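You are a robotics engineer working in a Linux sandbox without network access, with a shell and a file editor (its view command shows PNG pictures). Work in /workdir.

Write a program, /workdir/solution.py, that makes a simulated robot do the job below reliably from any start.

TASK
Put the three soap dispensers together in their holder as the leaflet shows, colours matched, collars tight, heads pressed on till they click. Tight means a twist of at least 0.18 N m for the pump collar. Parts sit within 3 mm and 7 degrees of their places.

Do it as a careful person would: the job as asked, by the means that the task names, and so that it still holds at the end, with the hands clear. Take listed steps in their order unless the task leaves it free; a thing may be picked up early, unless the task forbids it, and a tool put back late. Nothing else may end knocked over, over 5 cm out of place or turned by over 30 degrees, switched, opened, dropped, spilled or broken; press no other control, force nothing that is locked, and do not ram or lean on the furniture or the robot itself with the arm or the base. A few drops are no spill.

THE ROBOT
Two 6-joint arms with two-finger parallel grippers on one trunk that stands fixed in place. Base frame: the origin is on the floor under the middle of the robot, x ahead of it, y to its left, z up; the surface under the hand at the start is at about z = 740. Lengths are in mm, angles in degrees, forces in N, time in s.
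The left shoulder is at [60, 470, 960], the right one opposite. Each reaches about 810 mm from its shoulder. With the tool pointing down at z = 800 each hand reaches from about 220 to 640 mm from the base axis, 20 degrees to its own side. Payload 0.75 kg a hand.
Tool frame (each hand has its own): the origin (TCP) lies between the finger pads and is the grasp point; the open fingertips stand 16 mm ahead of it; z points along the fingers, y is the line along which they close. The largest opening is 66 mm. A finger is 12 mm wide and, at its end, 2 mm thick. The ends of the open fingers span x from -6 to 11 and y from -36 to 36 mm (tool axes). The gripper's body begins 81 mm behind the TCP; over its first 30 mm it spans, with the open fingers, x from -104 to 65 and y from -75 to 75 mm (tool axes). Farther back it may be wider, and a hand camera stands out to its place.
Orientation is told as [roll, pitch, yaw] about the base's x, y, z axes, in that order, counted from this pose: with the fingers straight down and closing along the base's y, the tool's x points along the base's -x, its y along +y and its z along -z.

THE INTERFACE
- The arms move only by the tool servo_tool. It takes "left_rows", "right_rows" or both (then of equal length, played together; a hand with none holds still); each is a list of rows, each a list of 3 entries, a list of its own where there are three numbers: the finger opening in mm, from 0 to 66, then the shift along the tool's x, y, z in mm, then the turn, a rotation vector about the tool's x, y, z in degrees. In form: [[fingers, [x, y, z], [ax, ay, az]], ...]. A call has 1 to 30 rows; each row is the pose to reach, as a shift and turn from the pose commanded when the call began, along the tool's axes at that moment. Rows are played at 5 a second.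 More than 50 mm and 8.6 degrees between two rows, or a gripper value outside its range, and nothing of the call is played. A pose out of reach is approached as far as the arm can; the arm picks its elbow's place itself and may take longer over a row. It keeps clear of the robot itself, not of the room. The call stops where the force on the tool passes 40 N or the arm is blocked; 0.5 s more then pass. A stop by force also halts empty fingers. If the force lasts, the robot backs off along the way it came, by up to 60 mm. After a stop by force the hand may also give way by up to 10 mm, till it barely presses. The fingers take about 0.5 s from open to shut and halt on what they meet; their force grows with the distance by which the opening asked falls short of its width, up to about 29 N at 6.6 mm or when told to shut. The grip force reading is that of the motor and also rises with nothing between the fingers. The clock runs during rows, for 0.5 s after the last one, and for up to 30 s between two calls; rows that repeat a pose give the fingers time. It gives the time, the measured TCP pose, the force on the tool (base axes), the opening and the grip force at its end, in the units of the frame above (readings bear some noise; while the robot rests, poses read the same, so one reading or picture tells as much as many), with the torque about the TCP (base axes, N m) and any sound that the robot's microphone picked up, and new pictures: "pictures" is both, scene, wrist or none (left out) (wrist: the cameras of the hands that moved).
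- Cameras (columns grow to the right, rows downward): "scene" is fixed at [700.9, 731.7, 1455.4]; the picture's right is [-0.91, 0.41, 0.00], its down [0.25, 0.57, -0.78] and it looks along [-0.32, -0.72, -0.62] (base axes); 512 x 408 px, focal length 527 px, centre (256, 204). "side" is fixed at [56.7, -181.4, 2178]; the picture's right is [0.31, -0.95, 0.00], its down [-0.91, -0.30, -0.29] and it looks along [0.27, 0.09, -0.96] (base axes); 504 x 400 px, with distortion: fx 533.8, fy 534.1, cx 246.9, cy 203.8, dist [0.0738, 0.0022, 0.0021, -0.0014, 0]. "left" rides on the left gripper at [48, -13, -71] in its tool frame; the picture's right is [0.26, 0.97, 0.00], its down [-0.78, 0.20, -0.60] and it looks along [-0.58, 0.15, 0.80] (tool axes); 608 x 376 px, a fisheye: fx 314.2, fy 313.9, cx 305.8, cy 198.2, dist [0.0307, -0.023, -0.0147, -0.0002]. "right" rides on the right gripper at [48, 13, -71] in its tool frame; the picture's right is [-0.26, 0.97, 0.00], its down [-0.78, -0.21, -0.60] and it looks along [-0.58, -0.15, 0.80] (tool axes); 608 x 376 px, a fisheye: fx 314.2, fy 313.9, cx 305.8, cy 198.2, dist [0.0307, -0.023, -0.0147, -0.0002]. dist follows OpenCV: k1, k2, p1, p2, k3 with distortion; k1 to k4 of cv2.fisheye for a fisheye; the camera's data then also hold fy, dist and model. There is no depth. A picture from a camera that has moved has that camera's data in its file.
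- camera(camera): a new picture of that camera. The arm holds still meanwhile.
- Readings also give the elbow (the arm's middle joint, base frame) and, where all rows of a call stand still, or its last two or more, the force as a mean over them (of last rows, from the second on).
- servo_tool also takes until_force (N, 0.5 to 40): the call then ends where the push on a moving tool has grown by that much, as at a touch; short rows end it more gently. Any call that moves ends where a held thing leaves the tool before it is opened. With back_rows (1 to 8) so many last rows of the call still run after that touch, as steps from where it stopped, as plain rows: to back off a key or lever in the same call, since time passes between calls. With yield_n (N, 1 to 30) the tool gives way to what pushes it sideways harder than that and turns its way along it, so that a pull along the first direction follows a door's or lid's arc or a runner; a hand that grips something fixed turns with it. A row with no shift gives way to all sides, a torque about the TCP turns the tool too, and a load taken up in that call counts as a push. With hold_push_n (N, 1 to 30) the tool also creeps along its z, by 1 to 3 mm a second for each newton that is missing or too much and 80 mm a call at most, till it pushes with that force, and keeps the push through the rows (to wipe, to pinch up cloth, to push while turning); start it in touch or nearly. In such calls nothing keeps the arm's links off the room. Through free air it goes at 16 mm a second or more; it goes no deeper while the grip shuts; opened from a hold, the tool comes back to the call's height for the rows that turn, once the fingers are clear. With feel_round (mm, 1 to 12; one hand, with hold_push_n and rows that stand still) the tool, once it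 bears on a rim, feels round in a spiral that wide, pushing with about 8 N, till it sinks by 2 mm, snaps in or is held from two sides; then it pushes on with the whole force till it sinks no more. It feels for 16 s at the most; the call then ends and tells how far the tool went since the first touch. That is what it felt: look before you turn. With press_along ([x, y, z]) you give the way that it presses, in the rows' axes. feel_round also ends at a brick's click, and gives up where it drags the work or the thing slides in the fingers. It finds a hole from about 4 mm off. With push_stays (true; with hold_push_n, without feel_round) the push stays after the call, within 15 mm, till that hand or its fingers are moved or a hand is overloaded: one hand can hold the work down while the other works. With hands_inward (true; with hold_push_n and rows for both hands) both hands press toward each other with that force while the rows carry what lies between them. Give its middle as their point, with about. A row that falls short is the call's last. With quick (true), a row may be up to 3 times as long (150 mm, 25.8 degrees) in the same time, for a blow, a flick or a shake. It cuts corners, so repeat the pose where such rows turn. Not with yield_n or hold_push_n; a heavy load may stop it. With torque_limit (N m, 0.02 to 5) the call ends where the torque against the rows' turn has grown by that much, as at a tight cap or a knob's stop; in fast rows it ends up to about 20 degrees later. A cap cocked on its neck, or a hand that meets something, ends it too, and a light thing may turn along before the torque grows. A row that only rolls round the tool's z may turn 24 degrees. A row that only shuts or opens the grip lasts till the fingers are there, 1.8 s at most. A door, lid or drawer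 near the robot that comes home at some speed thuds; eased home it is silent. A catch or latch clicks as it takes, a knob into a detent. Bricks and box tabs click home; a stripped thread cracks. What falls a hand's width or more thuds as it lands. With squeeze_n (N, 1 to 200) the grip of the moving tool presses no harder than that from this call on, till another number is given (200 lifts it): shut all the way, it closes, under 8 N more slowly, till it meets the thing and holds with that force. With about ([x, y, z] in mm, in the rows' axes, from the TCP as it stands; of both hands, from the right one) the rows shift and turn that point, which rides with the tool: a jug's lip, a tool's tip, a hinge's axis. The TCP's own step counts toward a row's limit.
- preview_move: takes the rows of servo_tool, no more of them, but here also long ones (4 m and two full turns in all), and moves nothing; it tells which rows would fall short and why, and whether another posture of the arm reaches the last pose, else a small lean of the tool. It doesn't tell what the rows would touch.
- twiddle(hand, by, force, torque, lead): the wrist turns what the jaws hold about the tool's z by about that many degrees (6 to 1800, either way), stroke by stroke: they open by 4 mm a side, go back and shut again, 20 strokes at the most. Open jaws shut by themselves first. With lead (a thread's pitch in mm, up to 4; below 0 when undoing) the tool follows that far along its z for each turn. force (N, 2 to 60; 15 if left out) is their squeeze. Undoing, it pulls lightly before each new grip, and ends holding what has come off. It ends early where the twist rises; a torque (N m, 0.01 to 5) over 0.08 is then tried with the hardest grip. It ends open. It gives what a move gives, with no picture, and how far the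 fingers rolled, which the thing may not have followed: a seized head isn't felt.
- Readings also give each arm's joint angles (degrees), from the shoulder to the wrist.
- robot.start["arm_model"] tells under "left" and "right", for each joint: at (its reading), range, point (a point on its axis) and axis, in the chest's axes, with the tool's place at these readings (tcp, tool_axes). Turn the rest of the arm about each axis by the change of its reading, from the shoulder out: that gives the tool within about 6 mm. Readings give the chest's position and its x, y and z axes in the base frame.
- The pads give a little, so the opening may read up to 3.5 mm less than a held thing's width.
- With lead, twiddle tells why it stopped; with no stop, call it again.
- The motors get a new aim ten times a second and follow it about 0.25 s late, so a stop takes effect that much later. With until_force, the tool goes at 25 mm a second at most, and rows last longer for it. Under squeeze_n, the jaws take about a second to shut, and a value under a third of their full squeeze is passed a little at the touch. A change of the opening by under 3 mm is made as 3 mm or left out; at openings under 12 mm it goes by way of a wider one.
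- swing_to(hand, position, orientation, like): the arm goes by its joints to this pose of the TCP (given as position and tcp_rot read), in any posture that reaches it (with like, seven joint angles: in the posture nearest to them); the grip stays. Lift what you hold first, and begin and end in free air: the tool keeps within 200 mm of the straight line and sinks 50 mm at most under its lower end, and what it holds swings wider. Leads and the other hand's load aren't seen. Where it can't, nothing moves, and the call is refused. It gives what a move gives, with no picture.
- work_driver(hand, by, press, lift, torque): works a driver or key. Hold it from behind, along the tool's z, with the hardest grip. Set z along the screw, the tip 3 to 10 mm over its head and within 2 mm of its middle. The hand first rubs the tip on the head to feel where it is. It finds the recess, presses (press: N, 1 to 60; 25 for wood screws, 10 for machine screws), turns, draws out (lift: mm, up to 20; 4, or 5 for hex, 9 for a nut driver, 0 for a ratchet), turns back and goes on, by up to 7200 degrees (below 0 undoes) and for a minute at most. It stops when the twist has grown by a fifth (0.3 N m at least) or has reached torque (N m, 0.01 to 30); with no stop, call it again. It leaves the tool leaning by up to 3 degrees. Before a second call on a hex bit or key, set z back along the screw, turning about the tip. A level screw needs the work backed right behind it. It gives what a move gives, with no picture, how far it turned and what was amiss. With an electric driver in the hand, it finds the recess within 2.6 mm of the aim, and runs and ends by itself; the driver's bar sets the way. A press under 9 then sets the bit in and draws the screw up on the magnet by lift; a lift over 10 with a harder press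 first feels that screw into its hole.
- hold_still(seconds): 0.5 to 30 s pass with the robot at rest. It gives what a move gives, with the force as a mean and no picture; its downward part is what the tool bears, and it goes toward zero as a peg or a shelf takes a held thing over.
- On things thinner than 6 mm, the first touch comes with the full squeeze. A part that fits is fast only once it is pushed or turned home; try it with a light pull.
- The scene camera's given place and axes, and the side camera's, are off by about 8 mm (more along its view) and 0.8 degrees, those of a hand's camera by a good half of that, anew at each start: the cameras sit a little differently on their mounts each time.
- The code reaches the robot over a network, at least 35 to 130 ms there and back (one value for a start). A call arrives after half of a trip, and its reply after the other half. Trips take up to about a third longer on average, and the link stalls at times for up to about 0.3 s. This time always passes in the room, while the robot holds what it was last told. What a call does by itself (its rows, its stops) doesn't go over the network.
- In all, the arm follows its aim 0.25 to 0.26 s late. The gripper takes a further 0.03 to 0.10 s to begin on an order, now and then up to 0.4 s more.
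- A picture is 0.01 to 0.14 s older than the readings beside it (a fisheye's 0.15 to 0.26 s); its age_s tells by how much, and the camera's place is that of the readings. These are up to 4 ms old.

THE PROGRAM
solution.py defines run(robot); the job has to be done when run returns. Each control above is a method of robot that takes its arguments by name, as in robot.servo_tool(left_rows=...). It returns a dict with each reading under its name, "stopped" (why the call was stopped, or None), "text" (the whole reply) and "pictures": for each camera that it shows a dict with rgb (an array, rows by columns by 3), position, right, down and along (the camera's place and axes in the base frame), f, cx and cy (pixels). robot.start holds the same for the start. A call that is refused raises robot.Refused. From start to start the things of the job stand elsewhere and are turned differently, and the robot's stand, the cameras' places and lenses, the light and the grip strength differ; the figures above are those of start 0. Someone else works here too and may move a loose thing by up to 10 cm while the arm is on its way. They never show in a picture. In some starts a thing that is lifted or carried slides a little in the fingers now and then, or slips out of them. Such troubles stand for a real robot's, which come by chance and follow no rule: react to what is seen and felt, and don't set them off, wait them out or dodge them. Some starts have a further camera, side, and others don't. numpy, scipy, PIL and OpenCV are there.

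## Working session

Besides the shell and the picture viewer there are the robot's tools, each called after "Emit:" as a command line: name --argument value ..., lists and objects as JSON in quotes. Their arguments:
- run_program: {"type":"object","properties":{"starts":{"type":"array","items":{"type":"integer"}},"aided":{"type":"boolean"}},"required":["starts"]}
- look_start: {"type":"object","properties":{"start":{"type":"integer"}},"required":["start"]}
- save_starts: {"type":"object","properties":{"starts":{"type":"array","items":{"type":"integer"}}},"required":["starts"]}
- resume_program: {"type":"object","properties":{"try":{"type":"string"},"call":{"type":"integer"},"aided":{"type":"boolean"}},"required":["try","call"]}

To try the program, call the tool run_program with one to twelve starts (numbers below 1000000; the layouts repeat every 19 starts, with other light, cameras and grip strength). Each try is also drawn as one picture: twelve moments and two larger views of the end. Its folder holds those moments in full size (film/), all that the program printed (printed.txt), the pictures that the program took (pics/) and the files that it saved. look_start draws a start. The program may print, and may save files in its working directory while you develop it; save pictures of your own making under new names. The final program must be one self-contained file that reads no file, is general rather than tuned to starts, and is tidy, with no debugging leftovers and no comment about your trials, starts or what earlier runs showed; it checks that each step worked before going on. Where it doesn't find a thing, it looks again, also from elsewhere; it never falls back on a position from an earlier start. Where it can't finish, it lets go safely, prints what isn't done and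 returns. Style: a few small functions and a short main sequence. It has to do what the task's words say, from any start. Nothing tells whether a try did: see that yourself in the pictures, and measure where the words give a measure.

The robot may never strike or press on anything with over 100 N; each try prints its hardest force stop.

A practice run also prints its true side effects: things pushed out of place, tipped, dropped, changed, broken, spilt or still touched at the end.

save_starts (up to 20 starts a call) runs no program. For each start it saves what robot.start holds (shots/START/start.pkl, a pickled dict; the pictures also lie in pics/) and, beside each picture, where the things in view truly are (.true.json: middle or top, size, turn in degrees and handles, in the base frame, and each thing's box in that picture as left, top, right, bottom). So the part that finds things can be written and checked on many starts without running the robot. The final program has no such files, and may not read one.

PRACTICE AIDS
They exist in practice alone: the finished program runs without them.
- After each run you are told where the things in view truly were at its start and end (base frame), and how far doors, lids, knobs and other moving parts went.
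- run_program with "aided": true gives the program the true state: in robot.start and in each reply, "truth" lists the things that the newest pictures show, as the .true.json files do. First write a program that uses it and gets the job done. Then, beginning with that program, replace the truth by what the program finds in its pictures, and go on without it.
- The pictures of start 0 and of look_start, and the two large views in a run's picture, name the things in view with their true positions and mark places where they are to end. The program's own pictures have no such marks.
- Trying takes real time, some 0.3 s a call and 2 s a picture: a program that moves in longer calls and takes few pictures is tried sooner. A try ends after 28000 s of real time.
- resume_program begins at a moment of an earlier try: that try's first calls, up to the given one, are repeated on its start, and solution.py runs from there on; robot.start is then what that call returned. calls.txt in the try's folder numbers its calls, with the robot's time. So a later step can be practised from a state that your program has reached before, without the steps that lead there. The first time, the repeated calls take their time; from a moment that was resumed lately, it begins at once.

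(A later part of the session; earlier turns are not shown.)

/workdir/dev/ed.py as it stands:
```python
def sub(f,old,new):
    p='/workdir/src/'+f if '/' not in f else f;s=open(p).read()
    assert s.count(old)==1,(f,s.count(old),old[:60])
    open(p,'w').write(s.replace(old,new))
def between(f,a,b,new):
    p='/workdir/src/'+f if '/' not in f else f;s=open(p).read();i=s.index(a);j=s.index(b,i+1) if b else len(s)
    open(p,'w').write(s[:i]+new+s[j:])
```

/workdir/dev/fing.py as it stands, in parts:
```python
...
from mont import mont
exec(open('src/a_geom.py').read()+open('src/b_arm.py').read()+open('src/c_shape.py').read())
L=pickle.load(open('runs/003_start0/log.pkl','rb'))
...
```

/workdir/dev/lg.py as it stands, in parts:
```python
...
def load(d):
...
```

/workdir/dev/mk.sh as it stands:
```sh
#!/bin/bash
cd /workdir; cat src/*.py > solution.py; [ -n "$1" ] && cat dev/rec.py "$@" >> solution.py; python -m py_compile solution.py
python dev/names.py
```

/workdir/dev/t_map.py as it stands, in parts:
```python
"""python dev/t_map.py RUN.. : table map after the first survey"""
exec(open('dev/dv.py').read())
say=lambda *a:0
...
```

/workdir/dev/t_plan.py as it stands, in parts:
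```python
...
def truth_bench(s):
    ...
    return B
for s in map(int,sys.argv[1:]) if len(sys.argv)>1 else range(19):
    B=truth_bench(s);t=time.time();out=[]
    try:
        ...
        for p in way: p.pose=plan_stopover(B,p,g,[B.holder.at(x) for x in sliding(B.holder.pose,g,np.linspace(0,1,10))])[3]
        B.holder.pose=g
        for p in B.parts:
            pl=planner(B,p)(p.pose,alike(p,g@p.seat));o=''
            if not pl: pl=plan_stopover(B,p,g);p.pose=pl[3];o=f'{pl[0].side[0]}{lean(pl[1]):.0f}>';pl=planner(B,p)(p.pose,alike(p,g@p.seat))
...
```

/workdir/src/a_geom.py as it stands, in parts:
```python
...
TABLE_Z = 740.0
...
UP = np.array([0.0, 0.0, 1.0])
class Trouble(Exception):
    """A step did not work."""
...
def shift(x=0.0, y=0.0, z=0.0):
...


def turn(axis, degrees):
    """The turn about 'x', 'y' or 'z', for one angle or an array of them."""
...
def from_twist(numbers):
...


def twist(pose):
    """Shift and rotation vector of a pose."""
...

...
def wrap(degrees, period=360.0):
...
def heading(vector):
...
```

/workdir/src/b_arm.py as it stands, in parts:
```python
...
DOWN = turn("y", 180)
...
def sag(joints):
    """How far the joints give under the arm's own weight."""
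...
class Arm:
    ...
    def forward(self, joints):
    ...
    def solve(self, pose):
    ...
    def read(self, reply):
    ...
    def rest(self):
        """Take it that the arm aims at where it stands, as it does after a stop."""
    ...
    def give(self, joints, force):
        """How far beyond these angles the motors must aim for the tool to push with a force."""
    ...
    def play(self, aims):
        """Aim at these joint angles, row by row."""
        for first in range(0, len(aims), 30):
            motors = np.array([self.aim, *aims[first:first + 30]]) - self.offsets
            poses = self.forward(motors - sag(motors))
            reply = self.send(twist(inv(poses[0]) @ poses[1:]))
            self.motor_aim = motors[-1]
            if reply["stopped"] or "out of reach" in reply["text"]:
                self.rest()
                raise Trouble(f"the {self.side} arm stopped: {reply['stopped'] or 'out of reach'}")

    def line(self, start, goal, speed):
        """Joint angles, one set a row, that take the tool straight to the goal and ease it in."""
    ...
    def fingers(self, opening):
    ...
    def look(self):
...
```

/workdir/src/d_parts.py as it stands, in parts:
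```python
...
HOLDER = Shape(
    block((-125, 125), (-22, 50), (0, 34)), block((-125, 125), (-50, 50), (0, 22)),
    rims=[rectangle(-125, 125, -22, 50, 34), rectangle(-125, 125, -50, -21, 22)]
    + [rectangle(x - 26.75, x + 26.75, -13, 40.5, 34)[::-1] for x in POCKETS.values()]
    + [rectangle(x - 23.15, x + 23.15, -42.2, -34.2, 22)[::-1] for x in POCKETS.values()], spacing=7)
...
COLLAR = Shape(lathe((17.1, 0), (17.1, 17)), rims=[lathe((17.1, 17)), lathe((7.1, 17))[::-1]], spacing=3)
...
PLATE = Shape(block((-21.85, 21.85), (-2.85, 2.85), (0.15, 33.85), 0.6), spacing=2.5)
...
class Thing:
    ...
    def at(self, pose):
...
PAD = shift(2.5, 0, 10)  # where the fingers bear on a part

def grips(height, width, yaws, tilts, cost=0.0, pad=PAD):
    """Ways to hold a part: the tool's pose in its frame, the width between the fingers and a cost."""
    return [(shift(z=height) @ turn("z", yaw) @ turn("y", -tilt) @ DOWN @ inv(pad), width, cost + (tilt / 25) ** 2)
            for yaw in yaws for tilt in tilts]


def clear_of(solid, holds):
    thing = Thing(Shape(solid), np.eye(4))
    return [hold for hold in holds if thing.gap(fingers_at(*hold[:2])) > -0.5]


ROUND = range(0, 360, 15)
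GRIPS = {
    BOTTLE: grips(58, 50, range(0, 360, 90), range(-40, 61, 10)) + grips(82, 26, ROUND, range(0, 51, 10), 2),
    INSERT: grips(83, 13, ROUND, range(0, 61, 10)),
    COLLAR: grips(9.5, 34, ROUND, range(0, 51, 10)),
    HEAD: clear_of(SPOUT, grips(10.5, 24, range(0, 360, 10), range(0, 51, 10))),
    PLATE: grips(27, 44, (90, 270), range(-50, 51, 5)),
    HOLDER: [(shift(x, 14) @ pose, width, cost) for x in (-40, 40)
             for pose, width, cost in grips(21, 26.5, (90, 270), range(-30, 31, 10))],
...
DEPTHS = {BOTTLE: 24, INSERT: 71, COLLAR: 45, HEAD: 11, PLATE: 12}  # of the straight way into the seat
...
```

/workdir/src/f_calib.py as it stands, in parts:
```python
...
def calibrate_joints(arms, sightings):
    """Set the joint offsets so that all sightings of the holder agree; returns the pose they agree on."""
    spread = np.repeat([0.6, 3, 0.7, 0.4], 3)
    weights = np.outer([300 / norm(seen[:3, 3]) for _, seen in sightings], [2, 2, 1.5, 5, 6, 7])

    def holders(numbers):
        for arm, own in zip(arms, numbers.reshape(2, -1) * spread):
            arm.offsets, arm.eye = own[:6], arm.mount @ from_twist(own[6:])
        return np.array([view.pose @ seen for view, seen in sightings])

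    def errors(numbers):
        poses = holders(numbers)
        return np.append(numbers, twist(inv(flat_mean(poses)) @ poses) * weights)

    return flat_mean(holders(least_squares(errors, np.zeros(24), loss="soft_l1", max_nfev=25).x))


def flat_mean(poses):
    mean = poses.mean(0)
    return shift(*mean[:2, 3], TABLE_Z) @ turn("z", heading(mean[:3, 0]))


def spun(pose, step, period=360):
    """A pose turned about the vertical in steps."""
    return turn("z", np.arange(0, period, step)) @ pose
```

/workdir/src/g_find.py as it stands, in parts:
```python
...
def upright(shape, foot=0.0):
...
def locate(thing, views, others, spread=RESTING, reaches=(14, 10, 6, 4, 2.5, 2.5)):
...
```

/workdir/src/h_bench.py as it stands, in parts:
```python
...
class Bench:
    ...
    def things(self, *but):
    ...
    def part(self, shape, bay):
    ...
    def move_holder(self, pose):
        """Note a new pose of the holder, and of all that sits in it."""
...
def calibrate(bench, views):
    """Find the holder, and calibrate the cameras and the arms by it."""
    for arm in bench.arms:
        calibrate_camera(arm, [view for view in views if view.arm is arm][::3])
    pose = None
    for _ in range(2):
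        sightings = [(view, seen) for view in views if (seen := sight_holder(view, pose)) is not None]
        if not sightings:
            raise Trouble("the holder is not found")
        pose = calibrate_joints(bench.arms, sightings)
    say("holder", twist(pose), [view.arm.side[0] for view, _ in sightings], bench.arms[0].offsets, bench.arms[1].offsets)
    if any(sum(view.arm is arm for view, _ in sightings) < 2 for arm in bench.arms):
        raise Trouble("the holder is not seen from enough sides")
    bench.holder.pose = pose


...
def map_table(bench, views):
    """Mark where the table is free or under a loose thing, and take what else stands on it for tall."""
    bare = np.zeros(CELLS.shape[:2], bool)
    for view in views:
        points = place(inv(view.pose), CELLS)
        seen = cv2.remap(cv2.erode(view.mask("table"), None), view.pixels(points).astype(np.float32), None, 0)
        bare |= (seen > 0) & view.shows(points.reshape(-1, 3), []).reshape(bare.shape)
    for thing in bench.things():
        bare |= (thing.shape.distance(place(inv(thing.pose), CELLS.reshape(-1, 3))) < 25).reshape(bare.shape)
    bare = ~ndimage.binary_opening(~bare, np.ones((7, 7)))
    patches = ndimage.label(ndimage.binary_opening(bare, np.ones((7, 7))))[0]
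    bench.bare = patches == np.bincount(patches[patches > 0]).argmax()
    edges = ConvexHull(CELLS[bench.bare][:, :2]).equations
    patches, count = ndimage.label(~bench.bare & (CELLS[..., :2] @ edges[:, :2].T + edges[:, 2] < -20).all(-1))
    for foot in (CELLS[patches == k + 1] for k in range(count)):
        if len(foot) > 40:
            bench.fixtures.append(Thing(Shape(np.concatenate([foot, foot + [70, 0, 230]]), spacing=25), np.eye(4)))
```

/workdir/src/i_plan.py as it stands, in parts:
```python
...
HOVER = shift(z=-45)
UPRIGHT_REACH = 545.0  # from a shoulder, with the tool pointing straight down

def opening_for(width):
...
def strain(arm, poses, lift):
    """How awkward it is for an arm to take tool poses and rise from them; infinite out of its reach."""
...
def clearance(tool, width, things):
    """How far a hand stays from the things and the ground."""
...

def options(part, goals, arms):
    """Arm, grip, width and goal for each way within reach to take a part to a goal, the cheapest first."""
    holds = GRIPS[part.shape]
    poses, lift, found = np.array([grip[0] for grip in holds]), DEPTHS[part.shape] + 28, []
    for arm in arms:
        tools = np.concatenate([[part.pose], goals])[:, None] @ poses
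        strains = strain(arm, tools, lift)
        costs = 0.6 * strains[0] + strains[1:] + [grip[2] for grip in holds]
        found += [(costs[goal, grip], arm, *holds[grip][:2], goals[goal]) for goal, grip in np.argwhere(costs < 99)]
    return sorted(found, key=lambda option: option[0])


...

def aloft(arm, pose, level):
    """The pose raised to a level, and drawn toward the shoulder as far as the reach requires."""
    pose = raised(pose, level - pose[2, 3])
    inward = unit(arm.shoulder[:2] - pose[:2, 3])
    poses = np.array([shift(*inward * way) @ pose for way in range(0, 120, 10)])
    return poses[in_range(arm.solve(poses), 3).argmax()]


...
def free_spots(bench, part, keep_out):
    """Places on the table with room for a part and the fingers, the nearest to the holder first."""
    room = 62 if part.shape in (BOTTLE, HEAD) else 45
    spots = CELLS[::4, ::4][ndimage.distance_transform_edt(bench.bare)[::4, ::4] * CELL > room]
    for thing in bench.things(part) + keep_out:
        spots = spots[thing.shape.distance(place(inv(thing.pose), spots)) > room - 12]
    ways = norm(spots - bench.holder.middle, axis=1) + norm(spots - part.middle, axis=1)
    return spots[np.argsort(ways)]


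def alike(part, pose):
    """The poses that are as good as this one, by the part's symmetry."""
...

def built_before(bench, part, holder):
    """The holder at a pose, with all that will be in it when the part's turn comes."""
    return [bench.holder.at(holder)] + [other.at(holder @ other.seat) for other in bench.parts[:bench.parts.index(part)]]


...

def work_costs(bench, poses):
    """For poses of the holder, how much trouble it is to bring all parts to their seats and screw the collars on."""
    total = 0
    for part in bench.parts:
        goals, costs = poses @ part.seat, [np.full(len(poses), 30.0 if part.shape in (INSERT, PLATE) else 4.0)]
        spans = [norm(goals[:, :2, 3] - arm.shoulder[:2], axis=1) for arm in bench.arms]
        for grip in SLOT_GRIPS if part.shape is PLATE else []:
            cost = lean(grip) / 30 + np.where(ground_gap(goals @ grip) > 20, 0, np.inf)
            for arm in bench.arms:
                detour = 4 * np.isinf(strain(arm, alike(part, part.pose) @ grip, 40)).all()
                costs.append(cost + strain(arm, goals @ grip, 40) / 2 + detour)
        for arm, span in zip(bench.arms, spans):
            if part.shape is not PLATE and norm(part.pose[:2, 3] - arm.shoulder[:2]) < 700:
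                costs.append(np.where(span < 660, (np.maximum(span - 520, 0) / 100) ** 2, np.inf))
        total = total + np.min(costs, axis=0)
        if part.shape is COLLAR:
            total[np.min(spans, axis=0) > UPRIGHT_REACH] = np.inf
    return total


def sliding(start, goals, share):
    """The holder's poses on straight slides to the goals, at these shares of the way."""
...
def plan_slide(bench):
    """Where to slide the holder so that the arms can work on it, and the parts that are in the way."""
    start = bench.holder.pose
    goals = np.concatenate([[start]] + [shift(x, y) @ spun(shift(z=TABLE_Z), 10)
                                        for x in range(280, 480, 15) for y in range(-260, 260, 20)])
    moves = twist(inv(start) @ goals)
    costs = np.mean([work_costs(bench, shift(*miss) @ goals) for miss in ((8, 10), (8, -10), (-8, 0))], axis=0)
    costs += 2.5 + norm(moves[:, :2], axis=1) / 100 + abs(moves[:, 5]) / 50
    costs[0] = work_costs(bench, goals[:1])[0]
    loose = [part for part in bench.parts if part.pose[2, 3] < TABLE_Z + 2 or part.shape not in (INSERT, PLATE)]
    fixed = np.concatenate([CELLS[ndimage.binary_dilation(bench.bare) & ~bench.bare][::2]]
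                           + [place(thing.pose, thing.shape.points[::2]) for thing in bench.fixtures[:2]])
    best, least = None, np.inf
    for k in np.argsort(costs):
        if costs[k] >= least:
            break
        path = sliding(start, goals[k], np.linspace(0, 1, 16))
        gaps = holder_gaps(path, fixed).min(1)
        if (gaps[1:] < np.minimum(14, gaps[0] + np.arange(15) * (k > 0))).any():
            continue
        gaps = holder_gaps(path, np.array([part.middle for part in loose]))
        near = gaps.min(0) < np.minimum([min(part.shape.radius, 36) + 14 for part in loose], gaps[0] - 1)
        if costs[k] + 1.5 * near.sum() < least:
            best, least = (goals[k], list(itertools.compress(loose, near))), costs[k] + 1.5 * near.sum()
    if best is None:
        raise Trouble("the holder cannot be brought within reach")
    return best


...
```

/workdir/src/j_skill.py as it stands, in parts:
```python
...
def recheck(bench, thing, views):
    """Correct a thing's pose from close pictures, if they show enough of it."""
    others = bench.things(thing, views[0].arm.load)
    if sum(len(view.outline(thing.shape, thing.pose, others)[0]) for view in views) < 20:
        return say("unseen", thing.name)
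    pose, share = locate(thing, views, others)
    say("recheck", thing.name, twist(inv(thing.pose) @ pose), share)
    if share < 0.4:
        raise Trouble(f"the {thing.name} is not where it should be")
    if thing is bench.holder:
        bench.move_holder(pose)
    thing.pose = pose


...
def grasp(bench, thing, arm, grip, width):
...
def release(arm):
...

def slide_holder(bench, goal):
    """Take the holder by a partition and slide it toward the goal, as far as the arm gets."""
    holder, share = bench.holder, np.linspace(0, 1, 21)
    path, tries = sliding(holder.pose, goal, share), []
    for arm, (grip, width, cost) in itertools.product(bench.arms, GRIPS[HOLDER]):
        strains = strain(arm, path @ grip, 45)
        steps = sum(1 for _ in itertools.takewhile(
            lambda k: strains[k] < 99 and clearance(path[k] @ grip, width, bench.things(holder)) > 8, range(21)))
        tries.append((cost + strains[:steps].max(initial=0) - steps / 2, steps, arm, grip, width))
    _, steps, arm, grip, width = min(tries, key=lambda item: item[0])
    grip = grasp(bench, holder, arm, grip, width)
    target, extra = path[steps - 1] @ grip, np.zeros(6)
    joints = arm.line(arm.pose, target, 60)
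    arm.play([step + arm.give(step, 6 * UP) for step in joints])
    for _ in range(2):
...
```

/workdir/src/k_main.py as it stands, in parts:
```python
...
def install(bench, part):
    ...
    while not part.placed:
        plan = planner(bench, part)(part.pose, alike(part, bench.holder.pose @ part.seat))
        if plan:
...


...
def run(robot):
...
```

```bash
cd /workdir && cat > /tmp/e.py <<'E'
exec(open('/workdir/dev/ed.py').read())
sub('h_bench.py','[70, 0, 230]','[125, 0, 255]')
sub('h_bench.py','''        raise Trouble("the holder is not found")
    bench.move_holder(pose)''','''        raise Trouble("the holder is not found")
    bench.move_holder(flat(pose))''')
between('f_calib.py','def flat_mean','def spun','''def flat(pose):
    return shift(*pose[:2, 3], TABLE_Z) @ turn("z", heading(pose[:3, 0]))


''')
sub('f_calib.py','flat_mean(poses)','flat(poses.mean(0))')
sub('f_calib.py','flat_mean(holders(least_squares(errors, np.zeros(24), loss="soft_l1", max_nfev=25).x))','flat(holders(least_squares(errors, np.zeros(24), loss="soft_l1", max_nfev=25).x).mean(0))')
sub('b_arm.py','''        for first in range(0, len(aims), 30):''','''        if np.isnan(aims).any():
            raise Trouble(f"out of the {self.side} arm's reach")
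        for first in range(0, len(aims), 30):''')
sub('j_skill.py','    pose, share = locate(thing, views, others)\n','    pose, share = locate(thing.at(flat(thing.pose)) if thing is bench.holder else thing, views, others)\n')
between('j_skill.py','def slide_holder',None,'''def plan_drag(bench, goal):
    """Arm, grip and width with which the holder can be slid farthest toward the goal, and where it then stands."""
    path, tries = sliding(bench.holder.pose, goal, np.linspace(0, 1, 21)), []
    for arm, (grip, width, cost) in itertools.product(bench.arms, GRIPS[HOLDER]):
        strains = strain(arm, path @ grip, 45)
        for step, pose in enumerate(path):
            if np.isinf(strains[step]) or clearance(pose @ grip, width, bench.things(bench.holder)) < 8:
                break
            tries.append((cost + strains[:step + 1].max() - step / 2, arm, grip, width, pose))
    if not tries:
        raise Trouble("the holder cannot be taken")
    return min(tries, key=lambda item: item[0])[1:]


def follow_holder(bench, arm, grip):
    """See where the gripped holder stands; it turns somewhat between the fingers."""
    holder, view, pivot = bench.holder, arm.look(), shift(*grip[:2, 3])
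    starts = flat(arm.pose @ inv(grip)) @ pivot @ turn("z", np.arange(-24, 25, 3)) @ inv(pivot)
    pose, share = max((locate(holder.at(start @ shift(y=slip)), [view], bench.things(holder))
                       for start in starts for slip in (0, -6, 6)), key=lambda found: found[1])
    say("follow", twist(inv(starts[8]) @ pose), share, arm.width, arm.force)
    if share < 0.6:
        raise Trouble("the holder has slipped")
    holder.pose = flat(pose)


def slide_holder(bench, goal):
    """Take the holder by a partition and slide it toward the goal."""
    holder = bench.holder
    arm, grip, width, goal = plan_drag(bench, goal)
    grip = grasp(bench, holder, arm, grip, width)
    arm.play([step + arm.give(step, 6 * UP) for step in arm.line(arm.pose, goal @ grip, 60)])
    for _ in range(4):
        follow_holder(bench, arm, grip)
        say("slid", twist(inv(goal) @ holder.pose))
        if (abs(twist(inv(goal) @ holder.pose)) < [6, 6, 6, 2, 2, 2]).all():
            break
        change = arm.solve(goal @ inv(holder.pose) @ arm.pose) - arm.joints
        arm.play(np.linspace(arm.aim, arm.aim + 0.8 * change, 8))
    arm.play(np.linspace(arm.aim, arm.joints, 4))
    follow_holder(bench, arm, grip)
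    release(arm)
    recheck(bench, holder, [arm.look()])


''')
sub('d_parts.py','range(0, 51, 10))),\n    PLATE','''range(0, 51, 10)))
    + grips(13.5, 45, (0, 180), range(0, 51, 10), MAKESHIFT, (0, -10.7)),\n    PLATE''')
between('d_parts.py','def grips','def clear_of','''def grips(height, width, yaws, tilts, cost=0.0, spot=(0, 0)):
    """Ways to hold a part: the tool's pose in its frame, the width between the fingers and a cost."""
    return [(shift(*spot, height) @ turn("z", yaw) @ turn("y", -tilt) @ DOWN @ inv(PAD), width, cost + (tilt / 25) ** 2)
            for yaw in yaws for tilt in tilts]


''')
between('d_parts.py','    HOLDER: [(shift','}\nSLOT','''    HOLDER: [hold for x in (-40, 40) for hold in grips(21, 26.5, (90, 270), range(-30, 31, 10), 0, (x, 14))],
''')
sub('d_parts.py','ROUND = range','MAKESHIFT = 8.0  # a grip that costs this much will move a part, but not fit it\nROUND = range')
between('i_plan.py','def options','def aloft','''def options(part, goals, arms, fitting):
    """Arm, grip, width and goal for each way within reach to take a part to a goal, the cheapest first."""
    holds = [hold for hold in GRIPS[part.shape] if hold[2] < MAKESHIFT or not fitting]
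    poses, lift, found = np.array([hold[0] for hold in holds]), DEPTHS[part.shape] + 28, []
    for arm in arms:
        strains = strain(arm, np.concatenate([[part.pose], goals])[:, None] @ poses, lift)
        costs = 0.6 * strains[0] + strains[1:] + [hold[2] for hold in holds]
        found += [(costs[goal, hold], arm, *holds[hold][:2], goals[goal]) for goal, hold in np.argwhere(costs < np.inf)]
    return sorted(found, key=lambda option: option[0])


def planner(bench, part, things, fitting=False):
    """A function that picks the best of the options, counting how well the hand keeps clear, or None."""
    @functools.cache
    def crowding(tool, width):
        tool = np.frombuffer(tool).reshape(4, 4)
        gap = min(clearance(pose, opening_for(width), things) for pose in (tool, tool @ HOVER))
        return np.inf if gap < 1.5 else 12 / gap - 1

    def plan(start, goals):
        best, least = None, np.inf
        for cost, arm, grip, width, goal in options(part.at(start), goals, bench.arms, fitting):
            for pose in (goal, start):
                if cost < least:
                    cost += crowding((pose @ grip).round(4).tobytes(), width)
            if cost < least:
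                best, least = (arm, grip, width, goal), cost - 0.3
        return best

    return plan


''')
between('i_plan.py','def built_before','def work_costs','''def things_to_come(bench, part, holder):
    """How all else will stand when it is the part's turn, with the holder at this pose."""
    earlier = bench.parts[:bench.parts.index(part)]
    seated = [other.at(holder @ other.seat) for other in earlier]
    return bench.things(bench.holder, part, *earlier) + [bench.holder.at(holder)] + seated


def can_take(bench, part, things):
    return planner(bench, part, things)(part.pose, [part.pose]) is not None


def plan_stopover(bench, part, holder, keep_out=()):
    """A plan to set a part down on the table where it is out of the way and can go on to its seat."""
    plan = planner(bench, part, bench.things(part))
    onward = planner(bench, part, things_to_come(bench, part, holder), True)
    for spot in free_spots(bench, part, list(keep_out)) if can_take(bench, part, bench.things(part)) else []:
        goals = [goal for goal in shift(*spot[:2]) @ upright(part.shape) if onward(goal, alike(part, holder @ part.seat))]
        found = goals and plan(part.pose, np.concatenate([alike(part, goal) for goal in goals]))
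        if found:
            return found
    raise Trouble(f"there is no way to move the {part.name}")


''')
sub('i_plan.py','''    for thing in bench.things(part) + keep_out:''','''    spots = spots[np.min([norm((spots - arm.shoulder)[:, :2], axis=1) for arm in bench.arms], 0) < UPRIGHT_REACH + 40]
    for thing in bench.things(part) + keep_out:''')
sub('k_main.py','built_before(','things_to_come(')
sub('k_main.py','planner(bench, part)(','planner(bench, part, bench.things(part), True)(')
sub('i_plan.py','''[work_costs(bench, shift(*miss) @ goals) for miss in ((8, 10), (8, -10), (-8, 0))], axis=0)''','''[work_costs(bench, shift(x, y) @ goals @ turn("z", x * y / 12))
                     for x in (-6, 6) for y in (-6, 6)], axis=0)''')
s=open('/workdir/src/i_plan.py').read().replace('1.5 * near.sum()','3 * near.sum()');open('/workdir/src/i_plan.py','w').write(s)
E
python /tmp/e.py; dev/mk.sh /dev/null; sed -i 's/planner(B,p)(/planner(B,p,B.things(p),True)(/g' dev/t_plan.py
python - <<'E'
s=open('/workdir/dev/t_plan.py').read()
s=s.replace("exec(open('dev/dv.py').read())","exec(open('dev/t_map.py').read())").replace("for s in map(int,sys.argv[1:]) if","for s in map(str,sys.argv[1:]) if").replace("B=truth_bench(s);","B=first(s)[0] if '_' in str(s) else truth_bench(s);")
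s=s.replace("        B.holder.pose=g\n","        B.holder.pose=g\n        g2,w2=plan_slide(B);out+=['AGAIN']*(not np.allclose(g,g2))+['BLOCKED '+p.name for p in B.parts if not can_take(B,p,things_to_come(B,p,g))]\n")
open('/workdir/dev/t_plan.py','w').write(s)
E
python dev/t_plan.py 020_start{1,4,6,8,11} 018_start0 > /tmp/a.txt 2>&1 & python dev/t_plan.py 020_start{12,14,15} 018_start{2,5,16} 019_start3 > /tmp/b.txt 2>&1; wait; cat /tmp/a.txt /tmp/b.txt
```

```text
020_start1 [ 501. -122.   78.] [370. -80. 170.] 2 l40 l20 l10 r0 r0 r0 r0 r0 r0 r0 l20 r0 l35 l25 l25 13 s
020_start4 [467.  11. -94.] [325.   0. -90.] 1 AGAIN l30 l0 l10 r20 r0 r0 l0 r0 r40 r20 r0 r10 l25 l20 l25 15 s
020_start6 [ 503. -100. -119.] [ 415. -200. -150.] 1 r40 l20>r0 l20>r0 r0 r0 r0 r0 r0 r0 r0 r0 r0 r30 l40 l45 12 s
020_start8 [ 410. -135. -105.] [ 385. -140. -170.] 1 r10 l40 l30 r0 r0 r0 r0 r0 r10 r0 r0 r0 r0>l35 l25 l25 15 s
020_start11 [ 510.   86. -111.] [ 355.   40. -130.] 0 AGAIN l0 l0 l0 r30 r10 r0 r30 r10 r0 r0>l40 r10 r20>r0 l20 l25 l20 17 s
018_start0 [419. -79. -89.] [370. -80. 170.] 3 l40 l20 r0 r0 r0 r0 r0 r0 r10 r0 r0 r0 l35 l25 l25 13 s
020_start12 [488.  26. -88.] [355. -40. -90.] 2 l0 l10 l30 r20 r0 r0 r10 r0 r0 r10 r30 r50 l25 l20 l5>r30 13 s
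020_start14 [485.  21. -85.] [355.  40. -90.] 1 AGAIN l30 l30 r40 r30 r20 r0 r30 r10 r0 r30 r30 l10 l25 l20 l20 14 s
020_start15 [436.  72. 174.] [ 385. -140. -100.] 4 l30 l40 r0 r0 r0 r0 l20 r30 l40>r30 r0 l50 r10 l25 l0>r25 l0>r20 17 s
018_start2 [411. -68. -92.] [370. -80. 170.] 3 l40 l20 l10 r0 r0 r0 r0 r0 r0 r0 r0 l10 l35 l35 l35 20 s
018_start5 [413. -74.  -1.] [ 400. -180. -130.] 3 r40 l50 r30 r0 r10 r0 r0 r10 r0 r0 r0 r0 l25 l35 l0>r25 13 s
018_start16 [ 467. -104.  -15.] [370. -80. 170.] 3 l40 l20 l10 r0 r0 r0 r0 r0 r0 r0 r0 r0 l30 l25 l25 12 s
019_start3 [ 501.  -62. -173.] [ 400. -180. -130.] 4 l40 l50 l10>r40 r0 r0 r0 r0 r0 r10 r0 r20 r10 l25 l35 l0>r25 15 s
```

```bash
cd /workdir && cat > /tmp/e.py <<'E'
exec(open('/workdir/dev/ed.py').read())
sub('k_main.py','''        slide_holder(bench, goal)
''','''        slide_holder(bench, goal)
        if norm(twist(inv(goal) @ bench.holder.pose)) < 12 and work_costs(bench, bench.holder.pose[None]) < BARRED:
            return
''')
sub('i_plan.py','30.0 if part.shape','BARRED if part.shape')
sub('i_plan.py','UPRIGHT_REACH = ','BARRED = 30.0  # the cost of a seat that no arm can serve\nUPRIGHT_REACH = ')
E
python /tmp/e.py; dev/mk.sh /dev/null; cat > dev/mock.py <<'E'
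"""crash test without the simulator: perfect kinematic robot, vision that always agrees. python dev/mock.py RUN (its first survey gives the scene)"""
exec(open('/workdir/dev/t_map.py').read())
exec(open('/workdir/dev/rec.py').read())
np.set_printoptions(precision=0,suppress=True,linewidth=200)
class Fake:
    class Refused(Exception): pass
    def __init__(s,B): s.B=B;s.n=0;s.clock=0;s.cmd={a.side:a.forward(a.motors-sag(a.motors)) for a in B.arms};s.truth=[]
    def servo_tool(s,pictures=None,**kw):
        (k,rows),=kw.items();side=k[:-5];a=next(a for a in s.B.arms if a.side==side);s.n+=1;s.clock+=.5+len(rows)/5
        P=[np.eye(4)]+[from_twist(np.r_[r[1],r[2]]) for r in rows];d=np.array([twist(inv(p)@q) for p,q in zip(P,P[1:])])
        roll=(norm(d[:,:3],axis=1)<1)&(norm(d[:,3:5],axis=1)<.5)
        if (norm(d[:,:3],axis=1)>50).any() or (norm(d[:,3:],axis=1)>np.where(roll,24,8.6)).any(): raise s.Refused('row too long')
        T=s.cmd[side]=s.cmd[side]@P[-1];q=a.solve(T);T=a.forward(q+sag(q+sag(q)))
        w=rows[-1][0] or s.want
        col=[p for p in s.B.parts if p.shape is COLLAR and p.placed and not p.done]
        tq=.5 if col and (col[0].pose-s.B.holder.pose@col[0].seat)[2,3]<.1 else .1
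        return {side+'_position':T[:3,3],side+'_tcp_rot':Rotation.from_matrix((T@inv(DOWN))[:3,:3]).as_euler('xyz',degrees=True),side+'_gripper_width':w,side+'_wrist_force':[0,0,0],side+'_torque':[0,0,tq],'heard':'snap','stopped':None,'text':'','pictures':{side:PIC}}
def mock(B):
    global fit,close_on,PIC,REC,say,snap,tell,take_stock
    REC=R=Fake(B);PIC=pickle.load(open('/workdir/shots/0/start.pkl','rb'))['pictures']['left']
    for a in B.arms: a.robot=R;a.rest()
    fit=lambda thing,*a,**k:(thing.pose,1.-1e-4*abs(wrap(heading(thing.pose[:3,0])-heading(a[0][0].tool[:3,0]),90)) if a[0] else 1)
    c=close_on
    def close_on(arm,tool,width): R.want=width;c(arm,tool,width)
    say=lambda *a:print(R.n,round(R.clock),*a) if a[0].isupper() else 0
    snap=tell=take_stock=lambda *a:0
    return R
if 'mock' in sys.argv[0]:
    say=lambda *a:0;B=first(sys.argv[1])[0];R=mock(B);Bench=lambda r:B;Recorder=lambda r:r;run(R)
E
time python dev/mock.py 020_start11 2>&1 | tail -8
```

```text
661 953 INSTALL pump head (blue)
661 953 ASIDE pump head (blue) [ 600. -260.  740.    0.    0.   15.]
707 1020 INSTALL name plate (orange)
739 1064 INSTALL name plate (green)
739 1064 ASIDE name plate (green) [360.  60. 740.   0.   0.  75.]
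792 1140 INSTALL name plate (blue)
792 1140 ASIDE name plate (blue) [360.  60. 740.   0.   0.  75.]
Not done: nothing
real	0m29.483s
user	0m29.885s
sys	0m0.372s
```

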